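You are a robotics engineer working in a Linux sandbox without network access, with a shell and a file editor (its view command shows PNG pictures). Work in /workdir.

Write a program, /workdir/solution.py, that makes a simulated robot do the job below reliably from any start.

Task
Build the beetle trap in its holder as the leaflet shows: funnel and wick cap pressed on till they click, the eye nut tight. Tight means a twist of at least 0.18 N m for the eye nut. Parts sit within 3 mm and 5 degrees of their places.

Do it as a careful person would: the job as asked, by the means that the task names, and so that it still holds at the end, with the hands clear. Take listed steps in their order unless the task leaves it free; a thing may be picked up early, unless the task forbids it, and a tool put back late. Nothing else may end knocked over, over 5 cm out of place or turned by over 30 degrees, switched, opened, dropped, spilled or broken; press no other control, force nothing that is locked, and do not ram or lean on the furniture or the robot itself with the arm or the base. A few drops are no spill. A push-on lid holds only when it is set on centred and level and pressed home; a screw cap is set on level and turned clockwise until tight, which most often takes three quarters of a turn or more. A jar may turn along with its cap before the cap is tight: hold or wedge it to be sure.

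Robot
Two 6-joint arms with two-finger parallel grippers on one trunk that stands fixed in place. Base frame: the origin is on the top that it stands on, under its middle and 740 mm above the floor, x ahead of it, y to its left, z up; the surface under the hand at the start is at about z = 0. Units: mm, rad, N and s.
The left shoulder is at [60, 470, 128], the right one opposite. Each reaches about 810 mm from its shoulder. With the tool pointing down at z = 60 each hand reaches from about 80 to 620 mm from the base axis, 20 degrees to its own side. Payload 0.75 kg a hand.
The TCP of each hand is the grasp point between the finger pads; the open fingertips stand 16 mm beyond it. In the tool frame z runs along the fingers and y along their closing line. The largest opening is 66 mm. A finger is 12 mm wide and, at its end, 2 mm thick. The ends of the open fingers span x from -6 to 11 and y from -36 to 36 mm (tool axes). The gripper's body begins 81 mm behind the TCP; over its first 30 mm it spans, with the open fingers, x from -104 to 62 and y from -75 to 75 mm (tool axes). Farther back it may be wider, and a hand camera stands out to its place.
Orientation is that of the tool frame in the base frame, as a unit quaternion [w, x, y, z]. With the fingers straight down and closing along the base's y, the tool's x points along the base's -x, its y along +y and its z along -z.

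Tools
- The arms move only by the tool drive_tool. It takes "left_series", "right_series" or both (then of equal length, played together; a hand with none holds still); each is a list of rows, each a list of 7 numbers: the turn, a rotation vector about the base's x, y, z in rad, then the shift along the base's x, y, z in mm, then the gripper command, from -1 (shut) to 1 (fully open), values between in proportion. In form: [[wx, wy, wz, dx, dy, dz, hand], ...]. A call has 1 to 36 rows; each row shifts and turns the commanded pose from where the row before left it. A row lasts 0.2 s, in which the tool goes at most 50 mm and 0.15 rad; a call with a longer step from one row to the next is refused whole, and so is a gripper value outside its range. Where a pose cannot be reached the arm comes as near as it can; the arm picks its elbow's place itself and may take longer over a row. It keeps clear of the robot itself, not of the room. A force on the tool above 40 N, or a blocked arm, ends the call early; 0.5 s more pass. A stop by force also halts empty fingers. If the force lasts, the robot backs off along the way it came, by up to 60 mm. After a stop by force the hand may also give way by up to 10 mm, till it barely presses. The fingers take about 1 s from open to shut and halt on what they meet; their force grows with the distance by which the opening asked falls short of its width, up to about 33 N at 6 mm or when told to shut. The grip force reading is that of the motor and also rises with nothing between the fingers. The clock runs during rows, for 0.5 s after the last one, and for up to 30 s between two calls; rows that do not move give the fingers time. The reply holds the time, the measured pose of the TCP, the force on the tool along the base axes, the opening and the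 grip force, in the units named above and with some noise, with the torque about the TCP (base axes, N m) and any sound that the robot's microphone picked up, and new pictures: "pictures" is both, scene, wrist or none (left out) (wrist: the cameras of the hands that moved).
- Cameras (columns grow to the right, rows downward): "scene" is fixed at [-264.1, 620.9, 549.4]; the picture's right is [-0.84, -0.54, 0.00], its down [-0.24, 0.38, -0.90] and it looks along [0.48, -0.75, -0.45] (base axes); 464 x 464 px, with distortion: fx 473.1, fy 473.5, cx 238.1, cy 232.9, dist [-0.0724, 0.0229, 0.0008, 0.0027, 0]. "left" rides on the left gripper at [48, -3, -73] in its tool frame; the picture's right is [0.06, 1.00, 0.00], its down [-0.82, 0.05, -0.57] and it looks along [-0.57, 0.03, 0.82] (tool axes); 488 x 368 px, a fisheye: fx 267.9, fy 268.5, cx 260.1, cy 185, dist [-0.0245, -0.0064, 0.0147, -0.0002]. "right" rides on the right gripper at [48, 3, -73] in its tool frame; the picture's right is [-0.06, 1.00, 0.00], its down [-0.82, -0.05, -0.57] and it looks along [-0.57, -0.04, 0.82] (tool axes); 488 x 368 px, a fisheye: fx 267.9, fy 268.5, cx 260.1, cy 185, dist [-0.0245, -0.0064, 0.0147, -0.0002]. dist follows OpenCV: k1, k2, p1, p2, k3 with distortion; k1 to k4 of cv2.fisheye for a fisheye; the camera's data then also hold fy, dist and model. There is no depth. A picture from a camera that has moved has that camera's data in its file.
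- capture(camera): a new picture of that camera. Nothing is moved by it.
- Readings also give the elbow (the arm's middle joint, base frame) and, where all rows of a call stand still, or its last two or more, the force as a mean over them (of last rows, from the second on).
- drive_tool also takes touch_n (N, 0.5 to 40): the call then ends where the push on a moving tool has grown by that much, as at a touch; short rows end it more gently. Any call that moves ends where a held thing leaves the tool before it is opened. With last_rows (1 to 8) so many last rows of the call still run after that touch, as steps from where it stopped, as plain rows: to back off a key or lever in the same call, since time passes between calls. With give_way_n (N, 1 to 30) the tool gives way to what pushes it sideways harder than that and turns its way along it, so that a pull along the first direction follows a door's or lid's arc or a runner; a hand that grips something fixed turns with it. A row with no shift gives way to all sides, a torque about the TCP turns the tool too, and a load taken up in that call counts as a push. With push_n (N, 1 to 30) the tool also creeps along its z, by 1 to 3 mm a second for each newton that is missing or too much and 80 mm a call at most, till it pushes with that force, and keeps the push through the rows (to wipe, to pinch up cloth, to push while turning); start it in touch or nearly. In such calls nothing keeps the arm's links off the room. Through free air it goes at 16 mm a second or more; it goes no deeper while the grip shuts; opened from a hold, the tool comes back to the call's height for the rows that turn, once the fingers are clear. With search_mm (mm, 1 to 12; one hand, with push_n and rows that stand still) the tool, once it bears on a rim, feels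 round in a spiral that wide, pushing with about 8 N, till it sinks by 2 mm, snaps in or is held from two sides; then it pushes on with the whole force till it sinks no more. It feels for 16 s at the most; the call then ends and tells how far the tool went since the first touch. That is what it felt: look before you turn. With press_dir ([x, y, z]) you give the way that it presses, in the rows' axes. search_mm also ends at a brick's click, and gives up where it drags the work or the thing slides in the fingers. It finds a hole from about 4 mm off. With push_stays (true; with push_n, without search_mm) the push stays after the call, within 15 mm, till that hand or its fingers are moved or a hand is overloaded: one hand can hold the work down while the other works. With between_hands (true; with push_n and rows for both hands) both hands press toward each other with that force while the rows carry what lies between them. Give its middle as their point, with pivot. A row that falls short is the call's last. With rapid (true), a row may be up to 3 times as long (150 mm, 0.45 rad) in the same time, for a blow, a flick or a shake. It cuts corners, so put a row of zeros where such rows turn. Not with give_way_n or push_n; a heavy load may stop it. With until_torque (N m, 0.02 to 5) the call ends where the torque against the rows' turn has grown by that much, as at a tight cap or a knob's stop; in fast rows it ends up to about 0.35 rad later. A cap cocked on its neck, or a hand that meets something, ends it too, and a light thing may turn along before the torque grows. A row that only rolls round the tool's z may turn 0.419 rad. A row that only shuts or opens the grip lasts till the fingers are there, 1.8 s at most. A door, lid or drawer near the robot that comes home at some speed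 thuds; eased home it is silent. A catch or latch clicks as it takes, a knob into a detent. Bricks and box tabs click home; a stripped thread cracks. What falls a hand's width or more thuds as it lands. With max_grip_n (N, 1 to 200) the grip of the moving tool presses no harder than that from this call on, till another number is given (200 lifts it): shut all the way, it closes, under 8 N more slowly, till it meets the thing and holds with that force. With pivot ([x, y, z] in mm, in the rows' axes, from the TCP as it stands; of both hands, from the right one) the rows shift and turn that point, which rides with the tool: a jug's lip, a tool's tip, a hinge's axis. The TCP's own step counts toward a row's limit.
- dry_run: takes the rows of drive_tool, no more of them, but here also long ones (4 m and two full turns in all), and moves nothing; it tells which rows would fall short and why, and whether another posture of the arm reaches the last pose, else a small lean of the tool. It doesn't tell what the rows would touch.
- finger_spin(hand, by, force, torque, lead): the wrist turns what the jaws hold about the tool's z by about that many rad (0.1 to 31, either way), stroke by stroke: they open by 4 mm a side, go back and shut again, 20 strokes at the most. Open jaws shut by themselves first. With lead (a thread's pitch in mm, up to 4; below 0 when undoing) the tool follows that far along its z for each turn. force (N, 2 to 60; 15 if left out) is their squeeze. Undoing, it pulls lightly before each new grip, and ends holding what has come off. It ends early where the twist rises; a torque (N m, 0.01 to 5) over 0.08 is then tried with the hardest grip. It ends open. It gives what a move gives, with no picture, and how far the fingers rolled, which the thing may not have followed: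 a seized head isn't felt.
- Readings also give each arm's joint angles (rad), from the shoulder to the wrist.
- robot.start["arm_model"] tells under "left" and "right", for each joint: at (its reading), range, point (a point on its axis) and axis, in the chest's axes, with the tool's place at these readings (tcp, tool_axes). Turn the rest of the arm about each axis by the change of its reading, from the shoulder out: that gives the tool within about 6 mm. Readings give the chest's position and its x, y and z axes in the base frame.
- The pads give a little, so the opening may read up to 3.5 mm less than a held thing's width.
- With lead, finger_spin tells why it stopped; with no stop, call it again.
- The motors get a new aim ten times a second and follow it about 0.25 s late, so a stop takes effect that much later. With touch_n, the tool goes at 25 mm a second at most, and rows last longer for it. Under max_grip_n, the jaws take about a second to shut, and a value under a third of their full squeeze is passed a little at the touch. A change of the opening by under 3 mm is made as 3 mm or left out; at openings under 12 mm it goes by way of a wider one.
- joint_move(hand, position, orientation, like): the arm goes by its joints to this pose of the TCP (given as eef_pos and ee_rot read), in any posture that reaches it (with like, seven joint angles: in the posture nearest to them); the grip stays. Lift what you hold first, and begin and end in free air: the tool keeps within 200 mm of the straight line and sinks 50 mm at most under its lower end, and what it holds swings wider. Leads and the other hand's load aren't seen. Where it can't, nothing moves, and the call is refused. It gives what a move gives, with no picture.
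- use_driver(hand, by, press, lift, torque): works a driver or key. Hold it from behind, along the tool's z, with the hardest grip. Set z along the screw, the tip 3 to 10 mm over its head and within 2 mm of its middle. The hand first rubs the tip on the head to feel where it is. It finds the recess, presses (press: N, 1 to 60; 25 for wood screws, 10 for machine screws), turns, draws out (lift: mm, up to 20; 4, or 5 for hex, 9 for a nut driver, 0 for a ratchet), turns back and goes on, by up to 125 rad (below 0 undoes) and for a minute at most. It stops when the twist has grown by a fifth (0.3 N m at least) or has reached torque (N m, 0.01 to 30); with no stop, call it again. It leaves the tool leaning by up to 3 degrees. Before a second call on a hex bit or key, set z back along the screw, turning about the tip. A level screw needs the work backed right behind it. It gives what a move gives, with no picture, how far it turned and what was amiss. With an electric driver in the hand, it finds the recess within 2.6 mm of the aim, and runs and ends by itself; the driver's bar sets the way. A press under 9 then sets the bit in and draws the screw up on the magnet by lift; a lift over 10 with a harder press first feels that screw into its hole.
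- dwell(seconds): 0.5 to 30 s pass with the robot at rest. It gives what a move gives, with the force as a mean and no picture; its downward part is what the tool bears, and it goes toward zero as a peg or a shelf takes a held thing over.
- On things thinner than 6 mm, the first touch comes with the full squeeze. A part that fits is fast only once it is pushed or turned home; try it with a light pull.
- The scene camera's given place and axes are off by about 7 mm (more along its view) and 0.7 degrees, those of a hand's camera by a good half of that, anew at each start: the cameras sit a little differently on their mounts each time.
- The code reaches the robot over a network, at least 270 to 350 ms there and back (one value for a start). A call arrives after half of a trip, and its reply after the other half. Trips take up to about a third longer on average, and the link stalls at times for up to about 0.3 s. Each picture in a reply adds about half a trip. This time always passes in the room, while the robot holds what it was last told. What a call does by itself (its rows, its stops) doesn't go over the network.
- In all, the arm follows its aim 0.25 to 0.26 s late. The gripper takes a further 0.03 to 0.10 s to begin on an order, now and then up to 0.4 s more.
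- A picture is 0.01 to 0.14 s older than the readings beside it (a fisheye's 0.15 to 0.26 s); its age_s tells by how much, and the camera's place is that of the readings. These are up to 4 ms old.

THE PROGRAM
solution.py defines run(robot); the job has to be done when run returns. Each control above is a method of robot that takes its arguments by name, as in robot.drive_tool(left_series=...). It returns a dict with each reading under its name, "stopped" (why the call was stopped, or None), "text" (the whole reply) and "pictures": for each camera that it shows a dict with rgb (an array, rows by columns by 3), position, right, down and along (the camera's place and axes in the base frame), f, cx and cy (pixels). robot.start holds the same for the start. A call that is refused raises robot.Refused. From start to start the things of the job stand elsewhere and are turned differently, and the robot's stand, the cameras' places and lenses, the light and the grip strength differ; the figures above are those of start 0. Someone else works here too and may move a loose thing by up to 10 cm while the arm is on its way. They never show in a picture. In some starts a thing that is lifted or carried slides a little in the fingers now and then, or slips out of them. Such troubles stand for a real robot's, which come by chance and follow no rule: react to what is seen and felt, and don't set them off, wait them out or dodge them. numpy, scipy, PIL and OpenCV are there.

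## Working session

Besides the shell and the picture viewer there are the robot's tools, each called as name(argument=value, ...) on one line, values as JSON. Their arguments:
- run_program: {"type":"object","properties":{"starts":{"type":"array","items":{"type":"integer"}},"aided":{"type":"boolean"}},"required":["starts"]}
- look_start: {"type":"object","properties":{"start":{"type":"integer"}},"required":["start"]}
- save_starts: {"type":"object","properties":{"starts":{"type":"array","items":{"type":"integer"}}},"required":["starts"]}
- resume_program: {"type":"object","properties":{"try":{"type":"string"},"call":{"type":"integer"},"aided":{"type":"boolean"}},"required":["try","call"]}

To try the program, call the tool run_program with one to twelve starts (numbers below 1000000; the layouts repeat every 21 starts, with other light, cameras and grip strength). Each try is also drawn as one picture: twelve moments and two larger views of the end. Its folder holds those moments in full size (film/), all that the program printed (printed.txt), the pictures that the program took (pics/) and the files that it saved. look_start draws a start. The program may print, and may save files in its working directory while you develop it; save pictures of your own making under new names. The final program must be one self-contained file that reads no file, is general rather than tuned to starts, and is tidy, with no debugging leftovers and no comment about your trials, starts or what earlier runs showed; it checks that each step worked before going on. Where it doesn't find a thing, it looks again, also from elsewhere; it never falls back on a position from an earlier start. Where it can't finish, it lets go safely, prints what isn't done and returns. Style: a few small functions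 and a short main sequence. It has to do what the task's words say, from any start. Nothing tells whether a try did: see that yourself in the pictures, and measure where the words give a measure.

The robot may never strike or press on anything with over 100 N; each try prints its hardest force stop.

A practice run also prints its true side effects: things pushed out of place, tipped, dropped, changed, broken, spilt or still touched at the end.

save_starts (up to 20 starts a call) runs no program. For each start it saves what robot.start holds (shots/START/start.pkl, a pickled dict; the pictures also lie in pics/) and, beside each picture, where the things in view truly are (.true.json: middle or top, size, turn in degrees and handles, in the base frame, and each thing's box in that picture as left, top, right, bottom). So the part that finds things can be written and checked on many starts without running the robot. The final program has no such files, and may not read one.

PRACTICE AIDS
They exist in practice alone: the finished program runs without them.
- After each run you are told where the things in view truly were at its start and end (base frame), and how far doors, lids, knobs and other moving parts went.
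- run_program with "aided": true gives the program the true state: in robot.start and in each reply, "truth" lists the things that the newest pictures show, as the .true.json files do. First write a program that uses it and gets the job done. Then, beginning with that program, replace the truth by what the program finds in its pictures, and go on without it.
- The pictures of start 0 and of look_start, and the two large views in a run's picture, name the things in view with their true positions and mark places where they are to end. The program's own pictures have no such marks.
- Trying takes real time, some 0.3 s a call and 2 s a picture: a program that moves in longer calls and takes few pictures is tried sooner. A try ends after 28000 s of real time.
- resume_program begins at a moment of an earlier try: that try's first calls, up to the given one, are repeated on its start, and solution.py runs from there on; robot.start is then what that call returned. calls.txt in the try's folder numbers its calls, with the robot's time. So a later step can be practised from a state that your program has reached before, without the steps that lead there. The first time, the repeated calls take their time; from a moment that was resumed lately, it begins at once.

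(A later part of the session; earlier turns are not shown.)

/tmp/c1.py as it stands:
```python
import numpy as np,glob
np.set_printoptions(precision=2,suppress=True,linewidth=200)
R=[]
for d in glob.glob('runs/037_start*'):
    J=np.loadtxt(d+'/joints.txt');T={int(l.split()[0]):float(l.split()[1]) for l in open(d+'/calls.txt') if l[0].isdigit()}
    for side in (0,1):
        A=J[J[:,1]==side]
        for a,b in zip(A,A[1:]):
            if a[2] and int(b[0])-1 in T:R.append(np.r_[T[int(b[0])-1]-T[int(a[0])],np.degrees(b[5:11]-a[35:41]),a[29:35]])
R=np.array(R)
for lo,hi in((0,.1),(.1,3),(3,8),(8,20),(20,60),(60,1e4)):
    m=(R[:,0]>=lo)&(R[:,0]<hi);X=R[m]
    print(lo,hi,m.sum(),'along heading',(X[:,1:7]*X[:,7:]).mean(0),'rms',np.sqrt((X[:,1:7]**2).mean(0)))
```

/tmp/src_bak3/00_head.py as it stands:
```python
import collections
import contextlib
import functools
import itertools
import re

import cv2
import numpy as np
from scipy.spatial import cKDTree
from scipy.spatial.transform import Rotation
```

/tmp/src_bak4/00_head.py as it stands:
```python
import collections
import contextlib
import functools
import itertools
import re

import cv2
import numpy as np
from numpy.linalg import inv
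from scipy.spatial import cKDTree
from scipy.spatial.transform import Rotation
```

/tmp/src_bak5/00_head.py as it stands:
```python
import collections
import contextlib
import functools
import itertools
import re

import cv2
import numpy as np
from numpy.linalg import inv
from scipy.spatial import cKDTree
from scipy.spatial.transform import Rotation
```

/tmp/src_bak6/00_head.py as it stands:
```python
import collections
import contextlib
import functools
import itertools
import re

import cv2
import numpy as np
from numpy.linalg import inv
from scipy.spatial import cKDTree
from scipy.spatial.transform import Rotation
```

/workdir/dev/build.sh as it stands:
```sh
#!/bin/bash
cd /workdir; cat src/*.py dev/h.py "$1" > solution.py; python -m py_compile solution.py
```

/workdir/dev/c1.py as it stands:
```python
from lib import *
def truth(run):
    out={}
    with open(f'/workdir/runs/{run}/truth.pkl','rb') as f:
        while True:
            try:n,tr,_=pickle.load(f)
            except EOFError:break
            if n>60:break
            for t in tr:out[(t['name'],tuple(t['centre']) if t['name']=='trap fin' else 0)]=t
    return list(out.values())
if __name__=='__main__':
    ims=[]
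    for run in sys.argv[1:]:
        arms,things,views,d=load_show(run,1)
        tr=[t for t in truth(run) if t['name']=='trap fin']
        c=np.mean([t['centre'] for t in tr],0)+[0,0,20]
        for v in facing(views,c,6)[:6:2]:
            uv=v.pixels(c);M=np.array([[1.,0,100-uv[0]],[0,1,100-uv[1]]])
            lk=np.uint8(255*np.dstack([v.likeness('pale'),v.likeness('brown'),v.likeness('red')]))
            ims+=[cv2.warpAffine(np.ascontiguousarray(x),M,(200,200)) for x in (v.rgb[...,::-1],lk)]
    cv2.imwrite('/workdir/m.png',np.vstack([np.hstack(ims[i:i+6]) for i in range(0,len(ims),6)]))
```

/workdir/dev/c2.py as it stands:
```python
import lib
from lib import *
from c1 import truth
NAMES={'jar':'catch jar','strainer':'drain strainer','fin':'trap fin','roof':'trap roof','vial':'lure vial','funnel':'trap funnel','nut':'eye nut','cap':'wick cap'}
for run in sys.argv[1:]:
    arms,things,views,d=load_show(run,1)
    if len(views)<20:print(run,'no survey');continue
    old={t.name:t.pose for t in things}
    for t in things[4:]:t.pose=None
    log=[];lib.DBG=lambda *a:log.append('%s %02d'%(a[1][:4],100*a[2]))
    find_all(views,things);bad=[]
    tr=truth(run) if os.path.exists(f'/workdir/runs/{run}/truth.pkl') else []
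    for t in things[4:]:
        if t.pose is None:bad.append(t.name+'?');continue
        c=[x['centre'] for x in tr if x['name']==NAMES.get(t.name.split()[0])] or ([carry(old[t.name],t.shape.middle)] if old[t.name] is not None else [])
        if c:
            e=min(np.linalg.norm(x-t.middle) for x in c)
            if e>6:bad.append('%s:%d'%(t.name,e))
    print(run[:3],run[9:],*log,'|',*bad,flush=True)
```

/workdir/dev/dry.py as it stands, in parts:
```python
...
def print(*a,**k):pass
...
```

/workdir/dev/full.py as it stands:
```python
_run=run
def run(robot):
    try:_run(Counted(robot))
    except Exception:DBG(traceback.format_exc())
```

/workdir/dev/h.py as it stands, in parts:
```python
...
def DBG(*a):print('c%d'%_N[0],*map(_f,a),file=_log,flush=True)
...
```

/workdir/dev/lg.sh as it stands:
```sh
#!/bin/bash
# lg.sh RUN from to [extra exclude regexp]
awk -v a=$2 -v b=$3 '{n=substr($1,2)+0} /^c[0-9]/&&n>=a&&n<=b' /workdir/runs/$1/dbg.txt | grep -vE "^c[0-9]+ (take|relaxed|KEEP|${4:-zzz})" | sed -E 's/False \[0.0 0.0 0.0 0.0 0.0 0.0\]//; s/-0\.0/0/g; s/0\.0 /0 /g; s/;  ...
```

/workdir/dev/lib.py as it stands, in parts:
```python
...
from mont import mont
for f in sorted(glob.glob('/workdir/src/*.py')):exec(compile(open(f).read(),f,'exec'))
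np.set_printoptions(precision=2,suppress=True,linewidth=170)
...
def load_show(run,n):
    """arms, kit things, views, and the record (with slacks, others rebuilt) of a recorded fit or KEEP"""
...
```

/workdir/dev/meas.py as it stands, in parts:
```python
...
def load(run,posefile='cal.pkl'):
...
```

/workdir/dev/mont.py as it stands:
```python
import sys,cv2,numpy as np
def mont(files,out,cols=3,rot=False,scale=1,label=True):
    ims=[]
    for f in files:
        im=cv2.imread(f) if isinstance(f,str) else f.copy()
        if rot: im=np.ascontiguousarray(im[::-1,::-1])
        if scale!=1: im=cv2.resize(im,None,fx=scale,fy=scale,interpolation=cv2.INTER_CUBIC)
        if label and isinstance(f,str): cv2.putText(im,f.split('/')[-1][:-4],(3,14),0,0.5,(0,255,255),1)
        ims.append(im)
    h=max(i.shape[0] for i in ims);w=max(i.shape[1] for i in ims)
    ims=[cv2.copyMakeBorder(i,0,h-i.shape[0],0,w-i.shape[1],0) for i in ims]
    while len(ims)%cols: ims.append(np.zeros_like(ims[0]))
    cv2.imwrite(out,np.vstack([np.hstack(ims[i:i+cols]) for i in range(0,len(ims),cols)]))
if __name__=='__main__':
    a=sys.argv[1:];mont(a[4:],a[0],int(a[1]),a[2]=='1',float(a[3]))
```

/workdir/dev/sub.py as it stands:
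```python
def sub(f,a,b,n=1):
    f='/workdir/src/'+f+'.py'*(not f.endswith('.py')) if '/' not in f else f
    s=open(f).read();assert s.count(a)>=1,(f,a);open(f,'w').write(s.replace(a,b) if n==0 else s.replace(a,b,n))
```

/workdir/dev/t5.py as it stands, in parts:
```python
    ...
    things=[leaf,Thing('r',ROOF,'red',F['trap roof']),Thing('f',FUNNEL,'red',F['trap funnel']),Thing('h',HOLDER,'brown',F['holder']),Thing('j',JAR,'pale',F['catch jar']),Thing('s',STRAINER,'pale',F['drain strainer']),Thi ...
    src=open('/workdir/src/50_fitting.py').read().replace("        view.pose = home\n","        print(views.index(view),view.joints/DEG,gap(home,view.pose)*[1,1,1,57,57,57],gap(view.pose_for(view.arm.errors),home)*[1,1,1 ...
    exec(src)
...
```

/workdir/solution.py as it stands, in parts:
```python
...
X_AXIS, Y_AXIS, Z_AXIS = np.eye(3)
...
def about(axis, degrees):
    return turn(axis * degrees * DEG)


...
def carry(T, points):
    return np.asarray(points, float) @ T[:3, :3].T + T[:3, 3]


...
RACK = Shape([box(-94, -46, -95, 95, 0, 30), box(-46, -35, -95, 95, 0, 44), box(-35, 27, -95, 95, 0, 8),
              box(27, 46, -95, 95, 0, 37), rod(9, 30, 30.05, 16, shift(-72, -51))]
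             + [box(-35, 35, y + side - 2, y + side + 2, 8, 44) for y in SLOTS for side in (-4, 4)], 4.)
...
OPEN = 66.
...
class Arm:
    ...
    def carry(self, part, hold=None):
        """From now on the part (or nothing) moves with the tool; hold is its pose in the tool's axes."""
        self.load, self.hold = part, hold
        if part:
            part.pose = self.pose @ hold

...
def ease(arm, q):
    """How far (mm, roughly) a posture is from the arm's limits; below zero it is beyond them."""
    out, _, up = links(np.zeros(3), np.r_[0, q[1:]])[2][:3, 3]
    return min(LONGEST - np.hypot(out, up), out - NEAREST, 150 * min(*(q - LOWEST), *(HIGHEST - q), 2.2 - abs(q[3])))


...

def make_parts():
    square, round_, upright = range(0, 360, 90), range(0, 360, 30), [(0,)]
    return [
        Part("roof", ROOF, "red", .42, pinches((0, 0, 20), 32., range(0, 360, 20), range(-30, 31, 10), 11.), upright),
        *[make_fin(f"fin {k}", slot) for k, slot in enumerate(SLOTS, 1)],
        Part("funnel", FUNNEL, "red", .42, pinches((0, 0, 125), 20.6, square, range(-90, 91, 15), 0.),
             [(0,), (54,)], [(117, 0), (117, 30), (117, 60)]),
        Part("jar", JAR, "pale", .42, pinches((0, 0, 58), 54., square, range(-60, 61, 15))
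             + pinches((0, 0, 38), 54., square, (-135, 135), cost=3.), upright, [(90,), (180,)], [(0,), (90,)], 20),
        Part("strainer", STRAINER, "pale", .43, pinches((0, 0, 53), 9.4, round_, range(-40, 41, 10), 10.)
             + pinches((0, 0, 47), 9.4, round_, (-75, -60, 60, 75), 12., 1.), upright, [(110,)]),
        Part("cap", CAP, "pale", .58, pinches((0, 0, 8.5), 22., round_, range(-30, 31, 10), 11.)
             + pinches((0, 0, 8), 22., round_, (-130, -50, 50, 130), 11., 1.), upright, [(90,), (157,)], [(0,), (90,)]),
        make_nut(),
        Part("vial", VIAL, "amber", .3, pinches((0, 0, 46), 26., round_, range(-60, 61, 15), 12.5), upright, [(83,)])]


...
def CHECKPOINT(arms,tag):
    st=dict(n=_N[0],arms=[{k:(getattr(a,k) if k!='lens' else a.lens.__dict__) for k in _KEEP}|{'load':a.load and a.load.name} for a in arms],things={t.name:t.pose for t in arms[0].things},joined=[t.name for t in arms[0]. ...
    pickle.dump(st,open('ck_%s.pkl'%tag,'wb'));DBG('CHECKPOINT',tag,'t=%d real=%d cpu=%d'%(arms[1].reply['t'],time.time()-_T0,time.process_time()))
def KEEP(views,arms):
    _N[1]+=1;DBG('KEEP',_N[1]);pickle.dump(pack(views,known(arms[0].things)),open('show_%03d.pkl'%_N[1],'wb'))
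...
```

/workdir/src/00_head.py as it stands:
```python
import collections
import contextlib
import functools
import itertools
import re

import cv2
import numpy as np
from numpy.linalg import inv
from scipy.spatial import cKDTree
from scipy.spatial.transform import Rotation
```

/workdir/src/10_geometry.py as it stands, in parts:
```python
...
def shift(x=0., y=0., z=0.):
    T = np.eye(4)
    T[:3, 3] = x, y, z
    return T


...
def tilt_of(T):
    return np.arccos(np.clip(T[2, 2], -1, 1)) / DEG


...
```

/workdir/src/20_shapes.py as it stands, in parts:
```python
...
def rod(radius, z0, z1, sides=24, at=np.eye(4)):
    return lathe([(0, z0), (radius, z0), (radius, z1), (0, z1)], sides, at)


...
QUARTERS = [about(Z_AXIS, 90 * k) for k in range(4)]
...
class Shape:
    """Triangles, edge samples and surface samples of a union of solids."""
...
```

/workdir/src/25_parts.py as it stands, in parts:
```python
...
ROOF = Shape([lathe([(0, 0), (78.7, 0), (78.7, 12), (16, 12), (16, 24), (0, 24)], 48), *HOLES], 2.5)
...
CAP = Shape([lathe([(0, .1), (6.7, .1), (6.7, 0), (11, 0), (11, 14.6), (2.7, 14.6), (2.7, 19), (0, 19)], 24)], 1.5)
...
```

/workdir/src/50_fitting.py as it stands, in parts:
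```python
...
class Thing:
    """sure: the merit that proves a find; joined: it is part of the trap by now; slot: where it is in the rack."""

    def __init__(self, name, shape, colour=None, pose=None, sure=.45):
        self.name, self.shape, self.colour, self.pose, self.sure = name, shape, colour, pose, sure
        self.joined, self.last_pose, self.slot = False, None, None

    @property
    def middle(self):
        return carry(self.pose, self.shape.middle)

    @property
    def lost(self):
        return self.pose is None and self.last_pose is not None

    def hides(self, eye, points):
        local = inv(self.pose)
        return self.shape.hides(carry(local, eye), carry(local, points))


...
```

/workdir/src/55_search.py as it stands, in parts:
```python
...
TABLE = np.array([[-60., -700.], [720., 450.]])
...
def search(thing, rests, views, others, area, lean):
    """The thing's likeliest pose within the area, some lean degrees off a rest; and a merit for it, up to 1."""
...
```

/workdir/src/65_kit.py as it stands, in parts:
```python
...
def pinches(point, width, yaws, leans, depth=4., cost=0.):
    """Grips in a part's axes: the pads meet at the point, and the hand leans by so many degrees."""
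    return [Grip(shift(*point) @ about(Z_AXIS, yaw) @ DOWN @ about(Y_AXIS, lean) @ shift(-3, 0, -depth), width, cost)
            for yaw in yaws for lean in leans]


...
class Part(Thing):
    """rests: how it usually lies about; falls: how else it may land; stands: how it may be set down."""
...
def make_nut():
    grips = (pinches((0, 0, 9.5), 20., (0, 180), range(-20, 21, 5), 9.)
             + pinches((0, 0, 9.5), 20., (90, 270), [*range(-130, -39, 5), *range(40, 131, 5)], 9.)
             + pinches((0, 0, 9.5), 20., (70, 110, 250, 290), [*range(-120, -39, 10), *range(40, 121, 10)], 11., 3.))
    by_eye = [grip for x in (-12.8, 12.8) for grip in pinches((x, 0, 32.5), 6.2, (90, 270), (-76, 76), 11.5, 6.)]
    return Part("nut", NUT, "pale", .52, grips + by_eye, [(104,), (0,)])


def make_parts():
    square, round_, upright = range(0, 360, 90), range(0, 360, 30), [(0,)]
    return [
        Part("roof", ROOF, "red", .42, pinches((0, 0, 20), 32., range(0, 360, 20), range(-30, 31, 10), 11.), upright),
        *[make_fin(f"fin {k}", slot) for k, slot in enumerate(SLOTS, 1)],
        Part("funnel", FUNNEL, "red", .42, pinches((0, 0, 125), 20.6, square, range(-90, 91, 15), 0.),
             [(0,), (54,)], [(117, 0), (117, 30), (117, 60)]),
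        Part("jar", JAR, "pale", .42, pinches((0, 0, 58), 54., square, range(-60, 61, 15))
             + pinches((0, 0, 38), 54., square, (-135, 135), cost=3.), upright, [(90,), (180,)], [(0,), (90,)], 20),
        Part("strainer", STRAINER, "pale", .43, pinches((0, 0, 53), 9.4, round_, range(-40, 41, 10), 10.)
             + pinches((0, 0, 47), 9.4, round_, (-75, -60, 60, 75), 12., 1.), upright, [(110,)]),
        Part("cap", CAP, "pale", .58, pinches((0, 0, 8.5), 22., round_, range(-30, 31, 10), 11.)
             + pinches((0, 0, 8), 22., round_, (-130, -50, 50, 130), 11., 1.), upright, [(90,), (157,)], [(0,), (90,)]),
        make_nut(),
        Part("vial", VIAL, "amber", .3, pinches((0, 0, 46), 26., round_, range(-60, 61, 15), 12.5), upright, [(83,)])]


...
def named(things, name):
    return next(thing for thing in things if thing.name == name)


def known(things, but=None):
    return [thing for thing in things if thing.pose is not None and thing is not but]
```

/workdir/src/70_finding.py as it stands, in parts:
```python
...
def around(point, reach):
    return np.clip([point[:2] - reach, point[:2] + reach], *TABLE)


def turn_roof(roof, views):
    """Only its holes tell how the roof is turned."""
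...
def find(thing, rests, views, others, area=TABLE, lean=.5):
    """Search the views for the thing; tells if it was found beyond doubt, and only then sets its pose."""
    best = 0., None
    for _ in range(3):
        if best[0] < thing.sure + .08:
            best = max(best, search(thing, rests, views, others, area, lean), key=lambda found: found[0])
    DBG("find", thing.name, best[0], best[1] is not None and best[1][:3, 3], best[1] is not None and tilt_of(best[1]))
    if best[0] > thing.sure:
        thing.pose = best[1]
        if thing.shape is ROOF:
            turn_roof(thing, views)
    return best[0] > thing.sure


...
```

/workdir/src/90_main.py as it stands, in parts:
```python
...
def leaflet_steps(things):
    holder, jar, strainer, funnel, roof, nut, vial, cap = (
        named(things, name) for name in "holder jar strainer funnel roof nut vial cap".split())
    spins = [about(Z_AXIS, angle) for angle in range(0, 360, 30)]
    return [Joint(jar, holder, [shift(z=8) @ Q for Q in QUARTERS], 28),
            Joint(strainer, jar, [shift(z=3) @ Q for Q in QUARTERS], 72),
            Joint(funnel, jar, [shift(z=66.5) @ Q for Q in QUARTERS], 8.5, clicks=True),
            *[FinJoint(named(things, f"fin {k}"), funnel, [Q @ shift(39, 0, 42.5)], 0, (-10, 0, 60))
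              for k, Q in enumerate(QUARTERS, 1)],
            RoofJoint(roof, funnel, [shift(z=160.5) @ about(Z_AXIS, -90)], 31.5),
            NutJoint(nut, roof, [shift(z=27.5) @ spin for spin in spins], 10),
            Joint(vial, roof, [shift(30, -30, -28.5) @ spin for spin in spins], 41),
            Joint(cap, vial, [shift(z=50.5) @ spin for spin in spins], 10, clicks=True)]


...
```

```bash
cd /workdir && for r in 57 66 59; do echo == $r; grep -n -B6 -A6 "TROUBLE the hand missed the cap\|TROUBLE the cap is not" runs/049_start$r/dbg.txt | grep -v "follow\|press\|relaxed" | cut -c1-150; done; echo == 145;  grep -n -B4 -A6 "TROUBLE" runs/049_start145/dbg.txt | cut -c1-150; grep STOPPED runs/049_start58/dbg.txt | cut -c1-200
```

```text
== 57
286-c561 measured vial [0.1 -0.6 0.3 0.0 -0.3 -0.6]
287-c561 CHECKPOINT vial t=1721 real=2832 cpu=265
288-c561 moves cap ('right', 0)
289-c564 #50 recheck cap 71 [-0.6 -0.5 -0.4 0.0 -0.0 -0.3] E<0 1 -1 t0 y0> 0s
290-c568 take [-1.1 1.0 -0.2 0.1 0.5 -0.2]
291-c569 grip cap 0.00 22.00 25.90
292:c571 TROUBLE the hand missed the cap
293-c575 moves cap ('right', 0)
294-c577 EVENT cap truly off by [-19.3 -72.0 1.0] tilt 0
295-c577 #51 recheck cap 0 [-0.1 -0.3 0.0 0.0 -0.0 0.0] E<19 72 -1 t0 y0> 0s
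296:c577 TROUBLE the cap is not where it was
297-c624 KEEP 52
298-c624 #53 shows_at cap 1 [-3.3 -0.7 0.0 -0.0 -0.0 -0.0] E<16 71 -1 t0 y0> 1s
299-c624 find cap 0.74 [335.2 -648.6 -0.1] 0.32
300-c624 moves cap ('right', 0)
301-c627 #54 recheck cap 78 [-0.5 0.6 -0.3 0.2 -0.1 1.6] E<-0 2 -1 t0 y0> 0s
302-c631 take [-0.6 0.7 -0.6 -0.0 0.1 -0.1]
== 66
260-c538 measured vial [1.2 -0.6 -0.2 -0.1 -0.1 0.0]
261-c538 CHECKPOINT vial t=1664 real=2843 cpu=243
262-c538 moves cap ('right', 10)
263-c541 #51 recheck cap 76 [-0.2 0.7 -0.2 0.4 -0.2 -1.3] E<-2 1 -1 t0 y0> 0s
264-c545 take [0.0 0.1 -1.0 -0.0 0.2 -0.1]
265-c546 grip cap 0.00 22.00 26.30
266:c548 TROUBLE the hand missed the cap
267-c552 moves cap ('right', 10)
268-c554 EVENT cap truly off by [52.7 -42.5 0.9] tilt 0
269-c554 #52 recheck cap 0 [-0.6 0.1 0.0 -0.0 -0.0 -0.0] E<-53 43 -1 t0 y0> 0s
270:c554 TROUBLE the cap is not where it was
271-c607 KEEP 53
272-c607 #54 shows_at cap 0 [-1.6 -0.3 0.1 -0.0 0.0 0.0] E<-54 42 -1 t0 y0> 1s
273-c607 find cap 0.75 [201.8 -391.8 -0.5] 0.06
274-c607 moves cap ('right', 10)
275-c609 #55 recheck cap 77 [0.4 1.0 0.2 -0.1 -0.2 -0.7] E<-1 0 -1 t0 y0> 0s
276-c613 take [0.2 0.0 -0.5 0.1 -0.1 -0.5]
== 59
327-c681 #65 check vial 63 80 [0.6 1.4 0.1 -0.3 -0.4 -0.2] E<-3 4 -1 t1 y0> E<-2 4 -1 t0 y-1> 0s
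328-c681 measured vial [1.4 -1.1 0.6 -0.2 -0.8 0.1]
329-c681 CHECKPOINT vial t=2078 real=3343 cpu=357
330-c681 moves cap ('right', 10)
331-c684 EVENT cap truly off by [-24.9 40.2 0.5] tilt 0
332-c684 #66 recheck cap 0 [0.6 -0.1 -0.0 0.0 0.0 0.0] E<25 -40 -1 t0 y0> 0s
333:c684 TROUBLE the cap is not where it was
334-c733 KEEP 67
335-c733 #68 shows_at cap 2 [11.6 -0.8 0.1 0.0 0.1 0.1] E<37 -41 -0 t0 y0> 1s
336-c733 find cap 0.75 [146.5 -141.4 -0.1] 0.13
337-c733 moves cap ('right', 10)
338-c736 #69 recheck cap 78 [0.1 -0.7 -0.3 -0.1 0.2 -1.6] E<-2 4 -1 t0 y0> 0s
339-c740 take [-1.1 -0.2 -0.8 -0.1 0.1 0.5]
== 145
168-c360 moves nut ('right', 70)
169-c364 #29 recheck nut 62 [-0.1 1.1 -1.1 -20.0 -9.9 -1.3] E<-4 0 -1 t-1 y0> 0s
170-c366 REACH an: row 3 (row 3: the arm would meet the robot's body; short by 12.0 mm and 0.017 rad)
171-c366 grip nut 33.10 20.00 0.00
172:c368 TROUBLE the hand missed the nut
173-c373 moves nut ('right', 70)
174-c375 #30 recheck nut 82 [0.3 1.5 0.3 18.1 10.7 5.8] E<-3 2 -0 t-1 y0> 0s
175-c379 take [0.5 0.6 -0.5 0.2 0.1 0.0]
176-c380 grip nut 17.80 20.00 30.00
177-c389 #31 sight nut 70 79 [0.6 -0.3 1.9 -2.2 -1.6 0.9] E<-4 1 -1 t1 y-0> E<-4 1 -1 t0 y0> 0s
178-c389 measured nut [-1.2 2.6 25.1 2.7 0.1 1.0]
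c237 STOPPED stopped in row 8 (right hand): the force on the tool passed its limit at 40 N (the readings are from after the stop); the commanded pose is now the measured one
c483 STOPPED stopped in row 9 (right hand): the torque grew by the amount asked; the commanded pose is now the measured one
c484 STOPPED stopped in row 5 (right hand): the torque grew by the amount asked; the commanded pose is now the measured one
```

```bash
cd /workdir/dev && export OMP_NUM_THREADS=1 OPENBLAS_NUM_THREADS=1 && cat > e2.py <<'E'
from lib import *
from c1 import truth
for run in sys.argv[1:]:
    if not os.path.exists(f'/workdir/runs/{run}/show_001.pkl'):continue
    arms,things,views,d=load_show(run,1)
    if len(views)<20:continue
    tr={t['name']:np.array(t['centre'],float) for t in truth(run)}
    if 'wick cap' not in tr or 'eye nut' not in tr:continue
    cap,nut=named(things,'cap'),named(things,'nut');cap.pose=nut.pose=None
    o=[search(p,p.rests,views,known(things),around(tr[n],22),.5)[0] for p in (nut,cap) for n in ('eye nut','wick cap')]
    print(run[:3],run[9:],'nut@nut %.2f nut@cap %.2f cap@nut %.2f cap@cap %.2f'%tuple(o),flush=True)
E
R=$(cd ../runs; ls -d 041_* 046_* 048_* 049_*); (python e2.py $(echo $R | cut -d' ' -f1-24) > /tmp/a.txt &  python e2.py $(echo $R | cut -d' ' -f25-) > /tmp/b.txt; wait); cat /tmp/a.txt /tmp/b.txt | awk '{print $2":"$4,$6,$8,$10}' | sed 's/0\././g' | paste - - - -; dev=1; ./lg.sh 049_start58 222 250
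```

```text
29:.68 .50 .56 .74	32:.67 .43 .51 .69	34:.70 .46 .53 .68	35:.70 .47 .54 .74
36:.65 .50 .51 .76	37:.68 .48 .54 .72	38:.66 .46 .56 .71	39:.67 .45 .51 .68
40:.58 .47 .41 .73	41:.67 .47 .47 .74	49:.69 .44 .53 .68	54:.65 .51 .52 .70
101:.63 .38 .53 .57	102:.68 .45 .52 .70	117:.68 .50 .54 .69	118:.69 .49 .50 .71
124:.57 .44 .46 .66	129:.70 .47 .53 .72	136:.66 .40 .51 .48	144:.66 .46 .48 .69
155:.69 .41 .57 .62	157:.66 .38 .51 .48	34:.68 .47 .54 .69	54:.66 .52 .52 .70
105:.67 .45 .51 .70	122:.66 .46 .52 .70	131:.67 .48 .53 .76	132:.65 .50 .56 .73
145:.57 .47 .47 .71	34:.69 .45 .55 .68	42:.70 .47 .55 .70	43:.64 .45 .52 .67
44:.73 .44 .56 .67	46:.71 .33 .58 .50	56:.70 .47 .58 .72	57:.65 .49 .50 .76
145:.56 .47 .43 .68	46:.71 .34 .62 .51	57:.64 .51 .48 .76	58:.67 .48 .54 .70
59:.65 .47 .53 .69	60:.68 .46 .52 .72	61:.56 .48 .45 .72	62:.67 .48 .48 .73
66:.71 .49 .53 .74	67:.71 .46 .56 .70	68:.65 .46 .51 .71	69:.65 .46 .53 .72
c229 #17 sight fin 2 71 70 77 [1.0 -1.6 0.3 0.2 0.4 0.2] E<-2 3 -0 t-0 y1> E<-1 3 -0 t0 y0> 0s
c229 measured fin 2 [14.0 -0.1 36.6 0.5 2.7 0.9]
c230 follow [11.5 0 36.6] [-2.3 -0.6 0.1 0.2 0.3 0.3]
c231 follow [9.5 0 36.6] [0.9 -2.2 -0.5 -0.4 -0.2 -0.4]
c232 follow [7.5 0 36.6] [1.0 0.9 0 0 -0.1 0]
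c234 follow [0.5 0 18.0] [1.1 2.4 1.3 0.1 -0.2 0.0]
c235 follow [0 0 13.0] [1.9 1.6 5.6 -0.2 -0.5 0.1]
c236 follow [0 0 9.5] [3.5 0.3 8.6 -0.6 -1.4 0.2]
c237 STOPPED stopped in row 8 (right hand): the force on the tool passed its limit at 40 N 
c237 follow [0 0 1.0] [7.7 -0.1 15.2 -0.9 -2.3 0.3]
c241 #18 sight fin 2 62 73 68 [-1.5 -1.1 1.5 -2.9 0.6 1.0] E<-2 3 1 t-1 y1> E<-2 2 -0 t0 y1> 0s
c241 measured fin 2 [4.3 3.2 17.4 -0.1 0.5 1.5]
c249 #19 sight fin 2 66 73 76 [0.7 -0.4 -0.5 -0.5 -1.1 -1.4] E<-2 3 0 t1 y0> E<-1 3 -0 t0 y1> 0s
c249 measured fin 2 [14.5 -1.1 38.8 -1.4 2.8 -1.4]
c250 follow [11.5 0 36.6] [0.4 1.5 -2.2 0 0.6 0]
```

```bash
cd /workdir/dev && export OMP_NUM_THREADS=1 OPENBLAS_NUM_THREADS=1 && cat > e3.py <<'E'
import glob,re,numpy as np
rows=[]
for f in sorted(glob.glob('/workdir/runs/04[1689]_*/dbg.txt')):
    L=open(f).read().replace('-0.0','0.0').split('\n')
    for i,l in enumerate(L):
        if 'follow [0.5 0.0 18.0]' in l:
            z=[];ok=False
            for m in L[i:i+9]:
                if ' follow ' in m and len(z)<4:z.append(float(re.findall(r'\[(.*?)\]',m)[1].split()[2]))
                elif ' press ' in m:
                    h=float(re.findall(r'\[(.*?)\]',m)[0].split()[2]);ok=h<2.5;break
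                elif ' sight ' in m:break
            rows.append((f.split('/')[3],l.split()[0],z,ok))
good=np.array([r[2] for r in rows if r[3] and len(r[2])==4]);print(len(rows),len(good));print(np.percentile(good,[5,50,90,97,100],axis=0))
for r in rows:
    if not r[3] or r[2][2]>5:print(r)
E
python e3.py; cat > e4.py <<'E'
from lib import *
from c1 import truth
for run in sys.argv[1:]:
    arms,things,views,d=load_show(run,1)
    tr={t['name']:t for t in truth(run)}
    cap,nut=named(things,'cap'),named(things,'nut')
    c=tr['wick cap']['centre'];masks=[Thing('m',Shape([rod(16,0,22)]),pose=shift(*c[:2])),Thing('m',Shape([rod(32,0,20)]),pose=shift(*tr['eye nut']['centre'][:2]))]
    cap.pose=nut.pose=None
    print(run[9:],*['%.2f'%max(search(p,p.rests,views,known(things)+masks,TABLE,.5)[0] for _ in range(2)) for p in (cap,nut)],flush=True)
E
R=$(cd ../runs; ls -d 041_* 046_* 048_* 049_*); (python e4.py $(echo $R | cut -d' ' -f1-24) > /tmp/a.txt &  python e4.py $(echo $R | cut -d' ' -f25-) > /tmp/b.txt; wait); cat /tmp/a.txt /tmp/b.txt | sed 's/0\././g' | paste - - - - - - - -
```

```text
190 181
[[-2.   -2.8  -3.9  -1.3 ]
 [ 0.5   0.1  -0.4  -0.1 ]
 [ 2.7   1.4   1.4   1.5 ]
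 [ 4.94  2.12  2.16  2.76]
 [ 6.    3.9   3.    4.4 ]]
('041_start37', 'c332', [0.3, 0.2, 2.5, 9.8], False)
('041_start49', 'c306', [-0.5, 4.9, 8.1, 16.3], False)
('046_start54', 'c235', [2.8, 4.5, 7.8, 16.0], False)
('046_start54', 'c257', [0.8, 1.5, 2.1, 9.6], False)
('048_start43', 'c311', [-0.9, 0.0, 3.0, 9.8], False)
('049_start58', 'c234', [1.3, 5.6, 8.6, 15.2], False)
('049_start59', 'c330', [-1.3, 0.7, 2.7, 8.6], False)
('049_start62', 'c225', [4.7, -0.3, 3.1, 10.8], False)
('049_start67', 'c261', [-0.7, 0.4, -1.1, 5.9], False)
29 .49 .49	32 .40 .41	34 .45 .41	35 .45 .51	36 .45 .43	37 .39 .44	38 .56 .46	39 .46 .47
40 .38 .43	41 .40 .45	49 .41 .45	54 .38 .44	101 .50 .43	102 .39 .47	117 .40 .37	118 .49 .47
124 .52 .44	129 .41 .35	136 .44 .46	144 .43 .49	155 .49 .48	157 .45 .44	34 .48 .43	54 .37 .44
105 .47 .42	122 .54 .44	131 .44 .37	132 .49 .44	145 .35 .33	34 .47 .43	42 .39 .48	43 .44 .45
44 .45 .46	46 .13 .35	56 .43 .40	57 .47 .45	145 .35 .46	46 .15 .35	57 .45 .44	58 .39 .44
59 .44 .36	60 .48 .51	61 .39 .40	62 .45 .37	66 .43 .37	67 .14 .41	68 .43 .36	69 .45 .47
```

```bash
cd /workdir/dev && grep -n "CHECKPOINT" ../runs/049_start59/dbg.txt | head -4; ./lg.sh 049_start59 88 205 | grep -v "^c[0-9]* follow \[[-0-9. ]* \(81\|78\)" | cut -c1-150
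```

```text
12:c56 CHECKPOINT found t=145 real=379 cpu=34
28:c87 CHECKPOINT jar t=254 real=686 cpu=70
116:c266 CHECKPOINT strainer t=809 real=1458 cpu=213
133:c297 CHECKPOINT funnel t=896 real=1548 cpu=217
c91 #5 recheck strainer 70 [-1.1 0.5 0 -0.1 -0.2 0.5] E<-6 5 -1 t1 y0> 0s
c96 grip strainer 8.50 9.40 32.40
c100 #6 watch_hold strainer 71 [-0.5 0.1 0.3 0.7 -0.9 -1.3] E<-3 4 -1 t0 y0> 0s
c103 set down [-0.4 -1.3 -0.5 -0.2 -0.1 -0.2]
c105 moves strainer ('right', 0)
c108 #7 recheck strainer 71 [-1.2 -0.4 -0.3 0 -0.4 0.2] E<-4 4 -0 t0 y-0> 0s
c113 grip strainer 8.50 9.40 32.80
c122 #8 sight strainer 54 69 [0.9 -1.1 0.6 -0.9 0.3 -0.2] E<-2 4 1 t0 y0> E<-2 4 -1 t0 y0> 10s
c122 measured strainer [-1.3 -1.3 86.5 0.8 0.9 0.1]
c125 follow [0 0 75.0] [1.4 0.2 0 -0.2 -0.3 0.1]
c126 follow [0 0 65.0] [0.2 1.6 3.2 0.2 -0.3 0]
c127 follow [0 0 55.0] [2.5 -2.2 8.1 -0.5 -1.1 -0.1]
c131 #9 sight strainer 62 78 [-0.4 -1.5 -0.7 -4.5 0.5 -2.9] E<-3 4 -1 t1 y0> E<-2 4 -1 t0 y0> 0s
c131 measured strainer [-0.9 -0.2 60.2 -0.3 3.5 -1.8]
c140 #10 sight strainer 59 66 [-0.4 0 1.0 -0.1 -0.6 0.0] E<-3 4 1 t0 y1> E<-2 4 -0 t0 y0> 10s
c140 measured strainer [1.4 0.5 86.4 -0.3 0 -0.1]
c143 follow [0 0 75.0] [-0.7 -0.5 0.3 -0.1 -0.2 0.1]
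c144 follow [0 0 65.0] [0.1 -1.2 0.5 0 -0.1 0]
c145 follow [0 0 55.0] [2.0 -1.4 8.1 -0.6 -0.6 -0.1]
c149 #11 sight strainer 74 78 [-0.1 -0.4 -0.2 -0.5 -1.6 -0.7] E<-3 4 0 t-1 y1> E<-3 4 -0 t-1 y1> 0s
c149 measured strainer [0.7 -1.8 62.8 -3.4 -0.1 -1.2]
c158 #12 sight strainer 54 73 [0.5 0.2 0.7 -0.5 0.9 -0.3] E<-3 5 1 t-0 y1> E<-3 5 -0 t0 y-0> 10s
c158 measured strainer [0.6 -1.8 88.8 1.3 -0.1 -0.5]
c161 follow [1.0 1.0 75.0] [-0.9 0.5 -1.1 -0.1 0.3 0.2]
c162 follow [1.0 1.0 65.0] [1.5 0.4 2.5 -0.4 -0.6 0.3]
c163 follow [0 0 55.0] [2.4 -0.6 7.4 -0.4 -0.9 0.8]
c167 #13 sight strainer 63 65 [1.0 0.5 -1.2 3.7 0.4 -0.4] E<-1 3 -1 t-1 y-0> E<-3 4 -1 t-2 y-0> 0s
c167 measured strainer [2.8 0 60.6 -1.3 -5.6 0.1]
c176 #14 sight strainer 59 71 [-1.3 1.3 1.6 0 -0.1 0.0] E<-3 4 1 t0 y1> E<-2 5 0 t1 y0> 10s
c176 measured strainer [4.0 -1.3 89.3 0.7 -0.1 -0.5]
c179 follow [-1.0 -1.0 75.0] [-0.3 0.8 0.6 0 -0.1 -0.2]
c180 follow [-1.0 -1.0 65.0] [0.5 0.2 2.2 -0.1 -0.1 0.1]
c181 follow [0 0 55.0] [0.9 -2.3 8.0 -0.6 -0.6 -0.3]
c185 #15 sight strainer 74 68 [-0.4 -0.1 -0.5 0.3 0.8 -1.8] E<-4 5 0 t-1 y0> E<-3 4 -1 t-2 y0> 0s
c185 measured strainer [0.6 -1.9 62.5 -0.2 -1.1 -2.0]
c193 #16 sight strainer 59 73 [0.1 0 0.4 -1.2 -0.1 -0.4] E<-3 5 1 t1 y1> E<-3 5 -0 t0 y0> 10s
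c193 measured strainer [-1.5 -2.0 89.5 0.3 1.3 -0.8]
c196 follow [1.0 -1.0 75.0] [0.2 1.0 -0.5 0.2 -0.2 -0.1]
c197 follow [1.0 -1.0 65.0] [1.1 -0.9 5.5 -0.2 -0.7 -0.2]
c201 #17 sight strainer 62 78 [-0.2 -0.6 0.3 2.3 1.1 0.2] E<-3 3 1 t-0 y0> E<-3 4 -1 t-1 y0> 0s
c201 measured strainer [1.5 -0.9 70.8 1.3 -3.8 -3.0]
```

```bash
cd /workdir/dev && export OMP_NUM_THREADS=1 OPENBLAS_NUM_THREADS=1 && python - <<'E'
from sub import sub
sub('90_main','for Q in QUARTERS], 72),','for Q in QUARTERS], 65),')
sub('90_main','42.5)], 0, (-10, 0, 60))','42.5)], 10, (-10, 0, 60))')
sub('50_fitting','''    """sure: the merit that proves a find; joined: it is part of the trap by now; slot: where it is in the rack."""
''','''    """Something on the table, or a piece of the robot.

    sure: the merit that proves a find; joined: it is part of the trap by now; slot: where it is in the rack;
    twin: a thing that it may be taken for.
    """
''')
sub('50_fitting','self.joined, self.last_pose, self.slot = False, None, None','self.joined, self.last_pose, self.slot, self.twin = False, None, None, None')
sub('70_finding','''    best = 0., None
    for _ in range(3):
        if best[0] < thing.sure + .08:
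            best = max(best, search(thing, rests, views, others, area, lean), key=lambda found: found[0])
    DBG("find", thing.name, best[0], best[1] is not None and best[1][:3, 3], best[1] is not None and tilt_of(best[1]))
    if best[0] > thing.sure:
        thing.pose = best[1]
        if thing.shape is ROOF:
            turn_roof(thing, views)
    return best[0] > thing.sure
''','''    merit, pose, twin = 0., None, thing.twin
    for _ in range(3):
        if merit < thing.sure + .08:
            merit, pose = max((merit, pose), search(thing, rests, views, others, area, lean), key=lambda f: f[0])
    DBG("find", thing.name, merit, pose is not None and pose[:3, 3], pose is not None and tilt_of(pose))
    if merit <= thing.sure:
        return False
    if twin and twin.pose is None:
        twin_merit, twin_pose = search(twin, twin.rests, views, others, around(pose[:3, 3], 25), .5)
        if twin_merit > merit:
            twin.pose = twin_pose
            return find(thing, rests, views, [*others, twin], area, lean)
    thing.pose = pose
    if thing.shape is ROOF:
        turn_roof(thing, views)
    return True
''')
sub('65_kit','''    square, round_, upright = range(0, 360, 90), range(0, 360, 30), [(0,)]
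''','''    square, round_, upright = range(0, 360, 90), range(0, 360, 30), [(0,)]
    cap = Part("cap", CAP, "pale", .58, pinches((0, 0, 8.5), 22., round_, range(-30, 31, 10), 11.)
               + pinches((0, 0, 8), 22., round_, (-130, -50, 50, 130), 11., 1.), upright, [(90,), (157,)], [(0,), (90,)])
    nut = make_nut()
    cap.twin, nut.twin = nut, cap
''')
sub('65_kit','''        Part("cap", CAP, "pale", .58, pinches((0, 0, 8.5), 22., round_, range(-30, 31, 10), 11.)
             + pinches((0, 0, 8), 22., round_, (-130, -50, 50, 130), 11., 1.), upright, [(90,), (157,)], [(0,), (90,)]),
        make_nut(),
''','''        cap, nut,
''')
E
python c2.py 049_start46 049_start46 048_start46 046_start136 046_start157 049_start61; ./lg.sh 049_start61 440 520 "follow \[[-0-9. ]* 1[69]" | cut -c1-150 | head -60
```

```text
049 46 roof 62 fin  63 funn 60 hold 59 leaf 52 jar 55 stra 50 cap 61 cap 51 cap 00 cap 17 vial 41 | cap?
049 46 roof 62 fin  63 funn 60 hold 59 leaf 51 jar 55 stra 51 cap 61 cap 51 cap 00 cap 17 vial 41 | cap?
048 46 roof 62 fin  62 funn 61 hold 59 leaf 51 jar 55 stra 51 cap 58 cap 50 cap 00 cap 17 vial 40 | cap?
046 136 roof 65 fin  67 funn 50 hold 63 leaf 70 jar 65 stra 55 cap 51 cap 12 cap 14 nut 65 vial 08 vial 54 | cap?
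046 157 roof 62 fin  60 funn 54 hold 65 leaf 71 jar 52 stra 56 cap 50 cap 00 cap 13 nut 66 vial 10 vial 62 | cap?
049 61 roof 66 fin  69 funn 64 hold 62 leaf 74 jar 62 stra 53 cap 71 nut 55 vial 47 |
c447 #35 sight nut 65 79 [0.4 -1.0 1.0 -0.3 -0.3 -0.8] E<-4 0 -1 t1 y-0> E<-4 -0 -1 t0 y0> 0s
c447 measured nut [1.5 1.1 22.9 0.5 -0.2 -1.1]
c450 follow [0 0 13.0] [-0.6 0 0.9 -0.1 -0.3 0.1]
c451 follow [0 0 3.0] [-1.9 -2.0 8.1 -1.7 0.7 -0.3]
c455 #36 sight nut 69 80 [0.3 -0.5 0.1 0.5 0.2 -0.3] E<-4 -0 -2 t0 y0> E<-5 -0 -1 t-0 y-0> 0s
c455 measured nut [-1.7 -0.3 11.4 -3.3 1.5 -0.8]
c462 #37 sight nut 66 78 [-0.5 1.3 -0.2 -0.3 -0.1 0.1] E<-4 1 -2 t-0 y-0> E<-4 1 -1 t0 y0> 0s
c462 measured nut [-1.9 -2.4 23.1 0.6 0 -0.2]
c465 follow [0 0 13.0] [-0.9 0.2 -1.1 0 -0.2 0.1]
c466 follow [0 0 3.0] [-2.6 -2.0 8.0 -1.6 0.4 -0.6]
c470 #38 sight nut 61 78 [-0.1 -2.4 0.4 -0.4 -0.2 -0.2] E<-4 -1 -1 t-0 y-1> E<-4 1 -1 t0 y0> 6s
c470 measured nut [-1.8 0.4 11.5 -1.4 0.6 -0.9]
c477 #39 sight nut 65 78 [0.3 2.2 -0.5 0.4 0.3 0.4] E<-4 1 -1 t-0 y0> E<-4 0 -1 t0 y0> 0s
c477 measured nut [-1.4 -1.2 22.7 -0.8 0.2 0.0]
c480 follow [1.0 1.0 13.0] [1.0 -0.1 -2.3 0.2 -0.2 0.1]
c481 follow [1.0 1.0 3.0] [0.1 -0.6 7.6 -0.6 0.5 0]
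c485 #40 sight nut 70 78 [0.1 -0.1 -0.2 -0.5 -0.3 0.4] E<-4 0 -1 t-1 y0> E<-4 1 -1 t0 y0> 0s
c485 measured nut [1.1 1.1 10.5 -0.2 0.1 2.3]
c492 #41 sight nut 66 77 [0 0.3 0.5 0.1 0 -0.6] E<-4 0 -1 t-1 y-0> E<-4 1 -1 t0 y0> 0s
c492 measured nut [-0.1 0.4 23.0 -0.1 0.1 -0.2]
c495 follow [-1.0 -1.0 13.0] [0.2 0.4 1.4 0 0.2 -0.2]
c496 follow [-1.0 -1.0 3.0] [0.1 -1.6 7.9 -1.3 0.5 -0.1]
c500 #42 sight nut 66 80 [0.3 -1.0 0.1 0.3 0.1 0.9] E<-4 -0 -1 t-0 y1> E<-4 -1 -0 t0 y0> 0s
c500 measured nut [-0.4 -0.9 11.2 -2.1 0.6 -1.5]
c507 #43 sight nut 67 79 [-0.4 1.0 -0.1 0.3 0.2 -0.4] E<-4 1 -1 t0 y1> E<-4 1 -0 t0 y0> 0s
c507 measured nut [1.1 -2.1 24.4 -0.3 -0.1 -0.6]
c510 follow [1.0 -1.0 13.0] [0.4 0 0.8 0.1 0.4 0]
c511 follow [1.0 -1.0 3.0] [-1.2 0 -0.1 -0.4 -0.2 0.0]
c512 press 4 [-0.5 -0.1 0.6 -0.2 -0.3 0] [-8.6 -3.9 2.9]
c519 #44 check nut 58 77 [-1.4 -1.8 0.3 0.3 0.1 -0.9] E<-3 1 -1 t1 y-1> E<-3 1 -1 t0 y0> 4s
c519 measured nut [0.2 0 1.2 -0.6 -0.6 -1.8]
```

```bash
cd /workdir && cat > dev/final.sh <<'E'
#!/bin/bash
cd /workdir; cat src/*.py | grep -vE '^\s*(DBG|CHECKPOINT|KEEP)\(' | cat -s | python -c "
import sys,re
s=sys.stdin.read()
s=re.sub(r'\n+(?=(def |class |@|# -----))',lambda m:'\n\n\n' if len(m.group(0))>1 else '\n',s)
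s=re.sub(r'(\n    [^\n]*\n)\n(?=[A-Za-z])',r'\1\n\n',s)
s=re.sub(r'(\n#[^\n]*\n)\n\n',r'\1\n',s)
sys.stdout.write(s.rstrip()+'\n')" > solution.py; python -m py_compile solution.py
E
chmod +x dev/final.sh; python - <<'E'
s=open('/workdir/src/00_head.py').read()
if not s.startswith('"""'):
    open('/workdir/src/00_head.py','w').write('''"""Builds the beetle trap in its holder: jar, strainer, funnel, four fins, roof, eye nut, vial and wick cap.

The hand cameras survey the table, whose grain calibrates the arms, and the parts are found by their shapes.
For each step one hand carries the part while both hands' cameras measure how it lies to its seat.
The main sequence is at the end of the file.
"""
'''+s)
E
dev/final.sh; wc solution.py; awk 'length>120{print FILENAME": "FNR": "length}' solution.py; python -m pyflakes solution.py 2>&1 | head; python - <<'E'
import ast,re,collections
s=open('/workdir/solution.py').read();t=ast.parse(s)
names=[n.name for n in ast.walk(t) if isinstance(n,(ast.FunctionDef,ast.ClassDef))]+[x.id for n in t.body if isinstance(n,ast.Assign) for g in n.targets for x in ast.walk(g) if isinstance(x,ast.Name)]
names+=[n.attr for n in ast.walk(t) if isinstance(n,ast.Attribute) and isinstance(n.ctx,ast.Store)]
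print([n for n in set(names) if len(re.findall(r'\b'+n+r'\b',s))<2])
print(sorted([(n.end_lineno-n.lineno+1,n.name) for n in ast.walk(t) if isinstance(n,ast.FunctionDef)])[-8:])
for f in ast.walk(t):
    if isinstance(f,ast.FunctionDef):
        st={x.id for x in ast.walk(f) if isinstance(x,ast.Name) and isinstance(x.ctx,ast.Store)}|{a.arg for a in f.args.args};ld={x.id for x in ast.walk(f) if isinstance(x,ast.Name) and isinstance(x.ctx,ast.Load)}
        u=st-ld-{'_','self'}
        if u:print(f.name,u)
E
grep -n "DBG\|KEEP\|CHECKPOINT\|traceback\|\.reply\|open(" solution.py
```

```text
 2032 12099 95613 solution.py
solution.py: 969: 121
solution.py: 1018: 121
solution.py: 1195: 121
solution.py: 1316: 122
solution.py: 1435: 121
python3.13: No module named pyflakes
['run']
[(17, 'calibrate'), (17, 'find'), (17, 'make_parts'), (17, 'play'), (18, '__init__'), (20, 'grasp'), (20, 'observe'), (31, 'refine')]
ease {'arm'}
hunches {'things'}
finish {'arms'}
lower {'x'}
lower {'yaw'}
```

```bash
cd /workdir && for n in 969 1018 1195 1316 1435; do sed -n ${n}p solution.py; done; grep -n "ease(" src/*.py dev/h.py | cut -c1-150; sed -n 1,30p solution.py
```

```text
        self.arm, self.floor = arm, max([0.] + [min(lowest, np.ptp(t.shape.points[:, 2])) for t in arm.things if t.lost])
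        self.hand = max(arm.width, (arm.fingers + 1) * OPEN / 2), arm.load and carry(arm.hold, arm.load.shape.cloud[::2])
               + pinches((0, 0, 8), 22., round_, (-130, -50, 50, 130), 11., 1.), upright, [(90,), (157,)], [(0,), (90,)])
    ways = [Thing("rack", RACK, "brown", tops.pose @ about(Z_AXIS, angle) @ shift(y=-slots.mean())) for angle in (0, 180)]
        for (arm, grip), way in itertools.product(held or itertools.product(self.arms, self.part.grips), ways or [None]):
src/60_planning.py:14:def ease(arm, q):
src/60_planning.py:66:        room = min(ease(self.arm, q) + 3 for q in postures)
src/60_planning.py:122:            if ease(self.arm, via) > 0 and self.free(via, 2.):
src/60_planning.py:169:                        if ease(arm, q) > 12]
src/75_handling.py:97:        eases = [min(ease(move.arm, joints_for(move.arm.shoulder, pose @ move.grip.pose)) for move in (giver, taker))
src/75_handling.py:257:        if (tight or pose[2, 3] < 260) and ease(arm, q) > 0 and all(space.rooms(q, arm.width) > least):
src/82_nut.py:14:            if ease(self.arm, q) > 3:
"""Builds the beetle trap in its holder: jar, strainer, funnel, four fins, roof, eye nut, vial and wick cap.

The hand cameras survey the table, whose grain calibrates the arms, and the parts are found by their shapes.
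For each step one hand carries the part while both hands' cameras measure how it lies to its seat.
The main sequence is at the end of the file.
"""
import collections
import contextlib
import functools
import itertools
import re

import cv2
import numpy as np
from numpy.linalg import inv
from scipy.spatial import cKDTree
from scipy.spatial.transform import Rotation


# ---------------------------------------------------------------- geometry
# Poses are 4 x 4 matrices, lengths mm, angles rad unless a name says degrees.

X_AXIS, Y_AXIS, Z_AXIS = np.eye(3)
DEG = np.pi / 180
RANDOM = np.random.default_rng(1)


def unit(v):
    v = np.asarray(v, float)
    return v / (np.linalg.norm(v, axis=-1, keepdims=True) + 1e-12)
```

```bash
cd /workdir/dev && export OMP_NUM_THREADS=1 OPENBLAS_NUM_THREADS=1 && python - <<'E'
from sub import sub
import re,glob
for f in glob.glob('/workdir/src/*.py'):
    s=open(f).read();open(f,'w').write(re.sub(r'\bease\((self\.arm|move\.arm|arm), ','ease(',s))
sub('60_planning','''        self.arm, self.floor = arm, max([0.] + [min(lowest, np.ptp(t.shape.points[:, 2])) for t in arm.things if t.lost])
''','''        heights = [min(lowest, np.ptp(thing.shape.points[:, 2])) for thing in arm.things if thing.lost]
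        self.arm, self.floor = arm, max([0., *heights])
''')
sub('60_planning','''        self.hand = max(arm.width, (arm.fingers + 1) * OPEN / 2), arm.load and carry(arm.hold, arm.load.shape.cloud[::2])
''','''        load = arm.load and carry(arm.hold, arm.load.shape.cloud[::2])
        self.hand = max(arm.width, (arm.fingers + 1) * OPEN / 2), load
''')
sub('65_kit','''    cap = Part("cap", CAP, "pale", .58, pinches((0, 0, 8.5), 22., round_, range(-30, 31, 10), 11.)
               + pinches((0, 0, 8), 22., round_, (-130, -50, 50, 130), 11., 1.), upright, [(90,), (157,)], [(0,), (90,)])
    nut = make_nut()
''','''    cap, nut = make_cap(), make_nut()
''')
sub('65_kit','''def make_parts():''','''def make_cap():
    grips = (pinches((0, 0, 8.5), 22., range(0, 360, 30), range(-30, 31, 10), 11.)
             + pinches((0, 0, 8), 22., range(0, 360, 30), (-130, -50, 50, 130), 11., 1.))
    return Part("cap", CAP, "pale", .58, grips, [(0,)], [(90,), (157,)], [(0,), (90,)])


def make_parts():''')
sub('70_finding','''    ways = [Thing("rack", RACK, "brown", tops.pose @ about(Z_AXIS, angle) @ shift(y=-slots.mean())) for angle in (0, 180)]
''','''    ways = [Thing("rack", RACK, "brown", tops.pose @ Q @ shift(y=-slots.mean())) for Q in QUARTERS[::2]]
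''')
sub('75_handling','''        for (arm, grip), way in itertools.product(held or itertools.product(self.arms, self.part.grips), ways or [None]):
''','''        hands = held or itertools.product(self.arms, self.part.grips)
        for (arm, grip), way in itertools.product(hands, ways or [None]):
''')
E
python c2.py 049_start46; cd ..; dev/final.sh; awk 'length>120' solution.py; grep -n "\bease(" solution.py | cut -c1-140; cp solution.py /tmp/final_v1.py
```

```text
049 46 roof 62 fin  63 funn 60 hold 59 leaf 52 jar 55 stra 50 cap 61 cap 51 cap 00 cap 17 vial 41 | cap?
942:def ease(q):
995:        room = min(ease(q) + 3 for q in postures)
1052:            if ease(via) > 0 and self.free(via, 2.):
1098:                        if ease(q) > 12]
1489:        eases = [min(ease(joints_for(move.arm.shoulder, pose @ move.grip.pose)) for move in (giver, taker))
1644:        if (tight or pose[2, 3] < 260) and ease(q) > 0 and all(space.rooms(q, arm.width) > least):
1890:            if ease(q) > 3:
```

```bash
cd /workdir && dev/build.sh dev/full.py && echo ok
```

```text
ok
```

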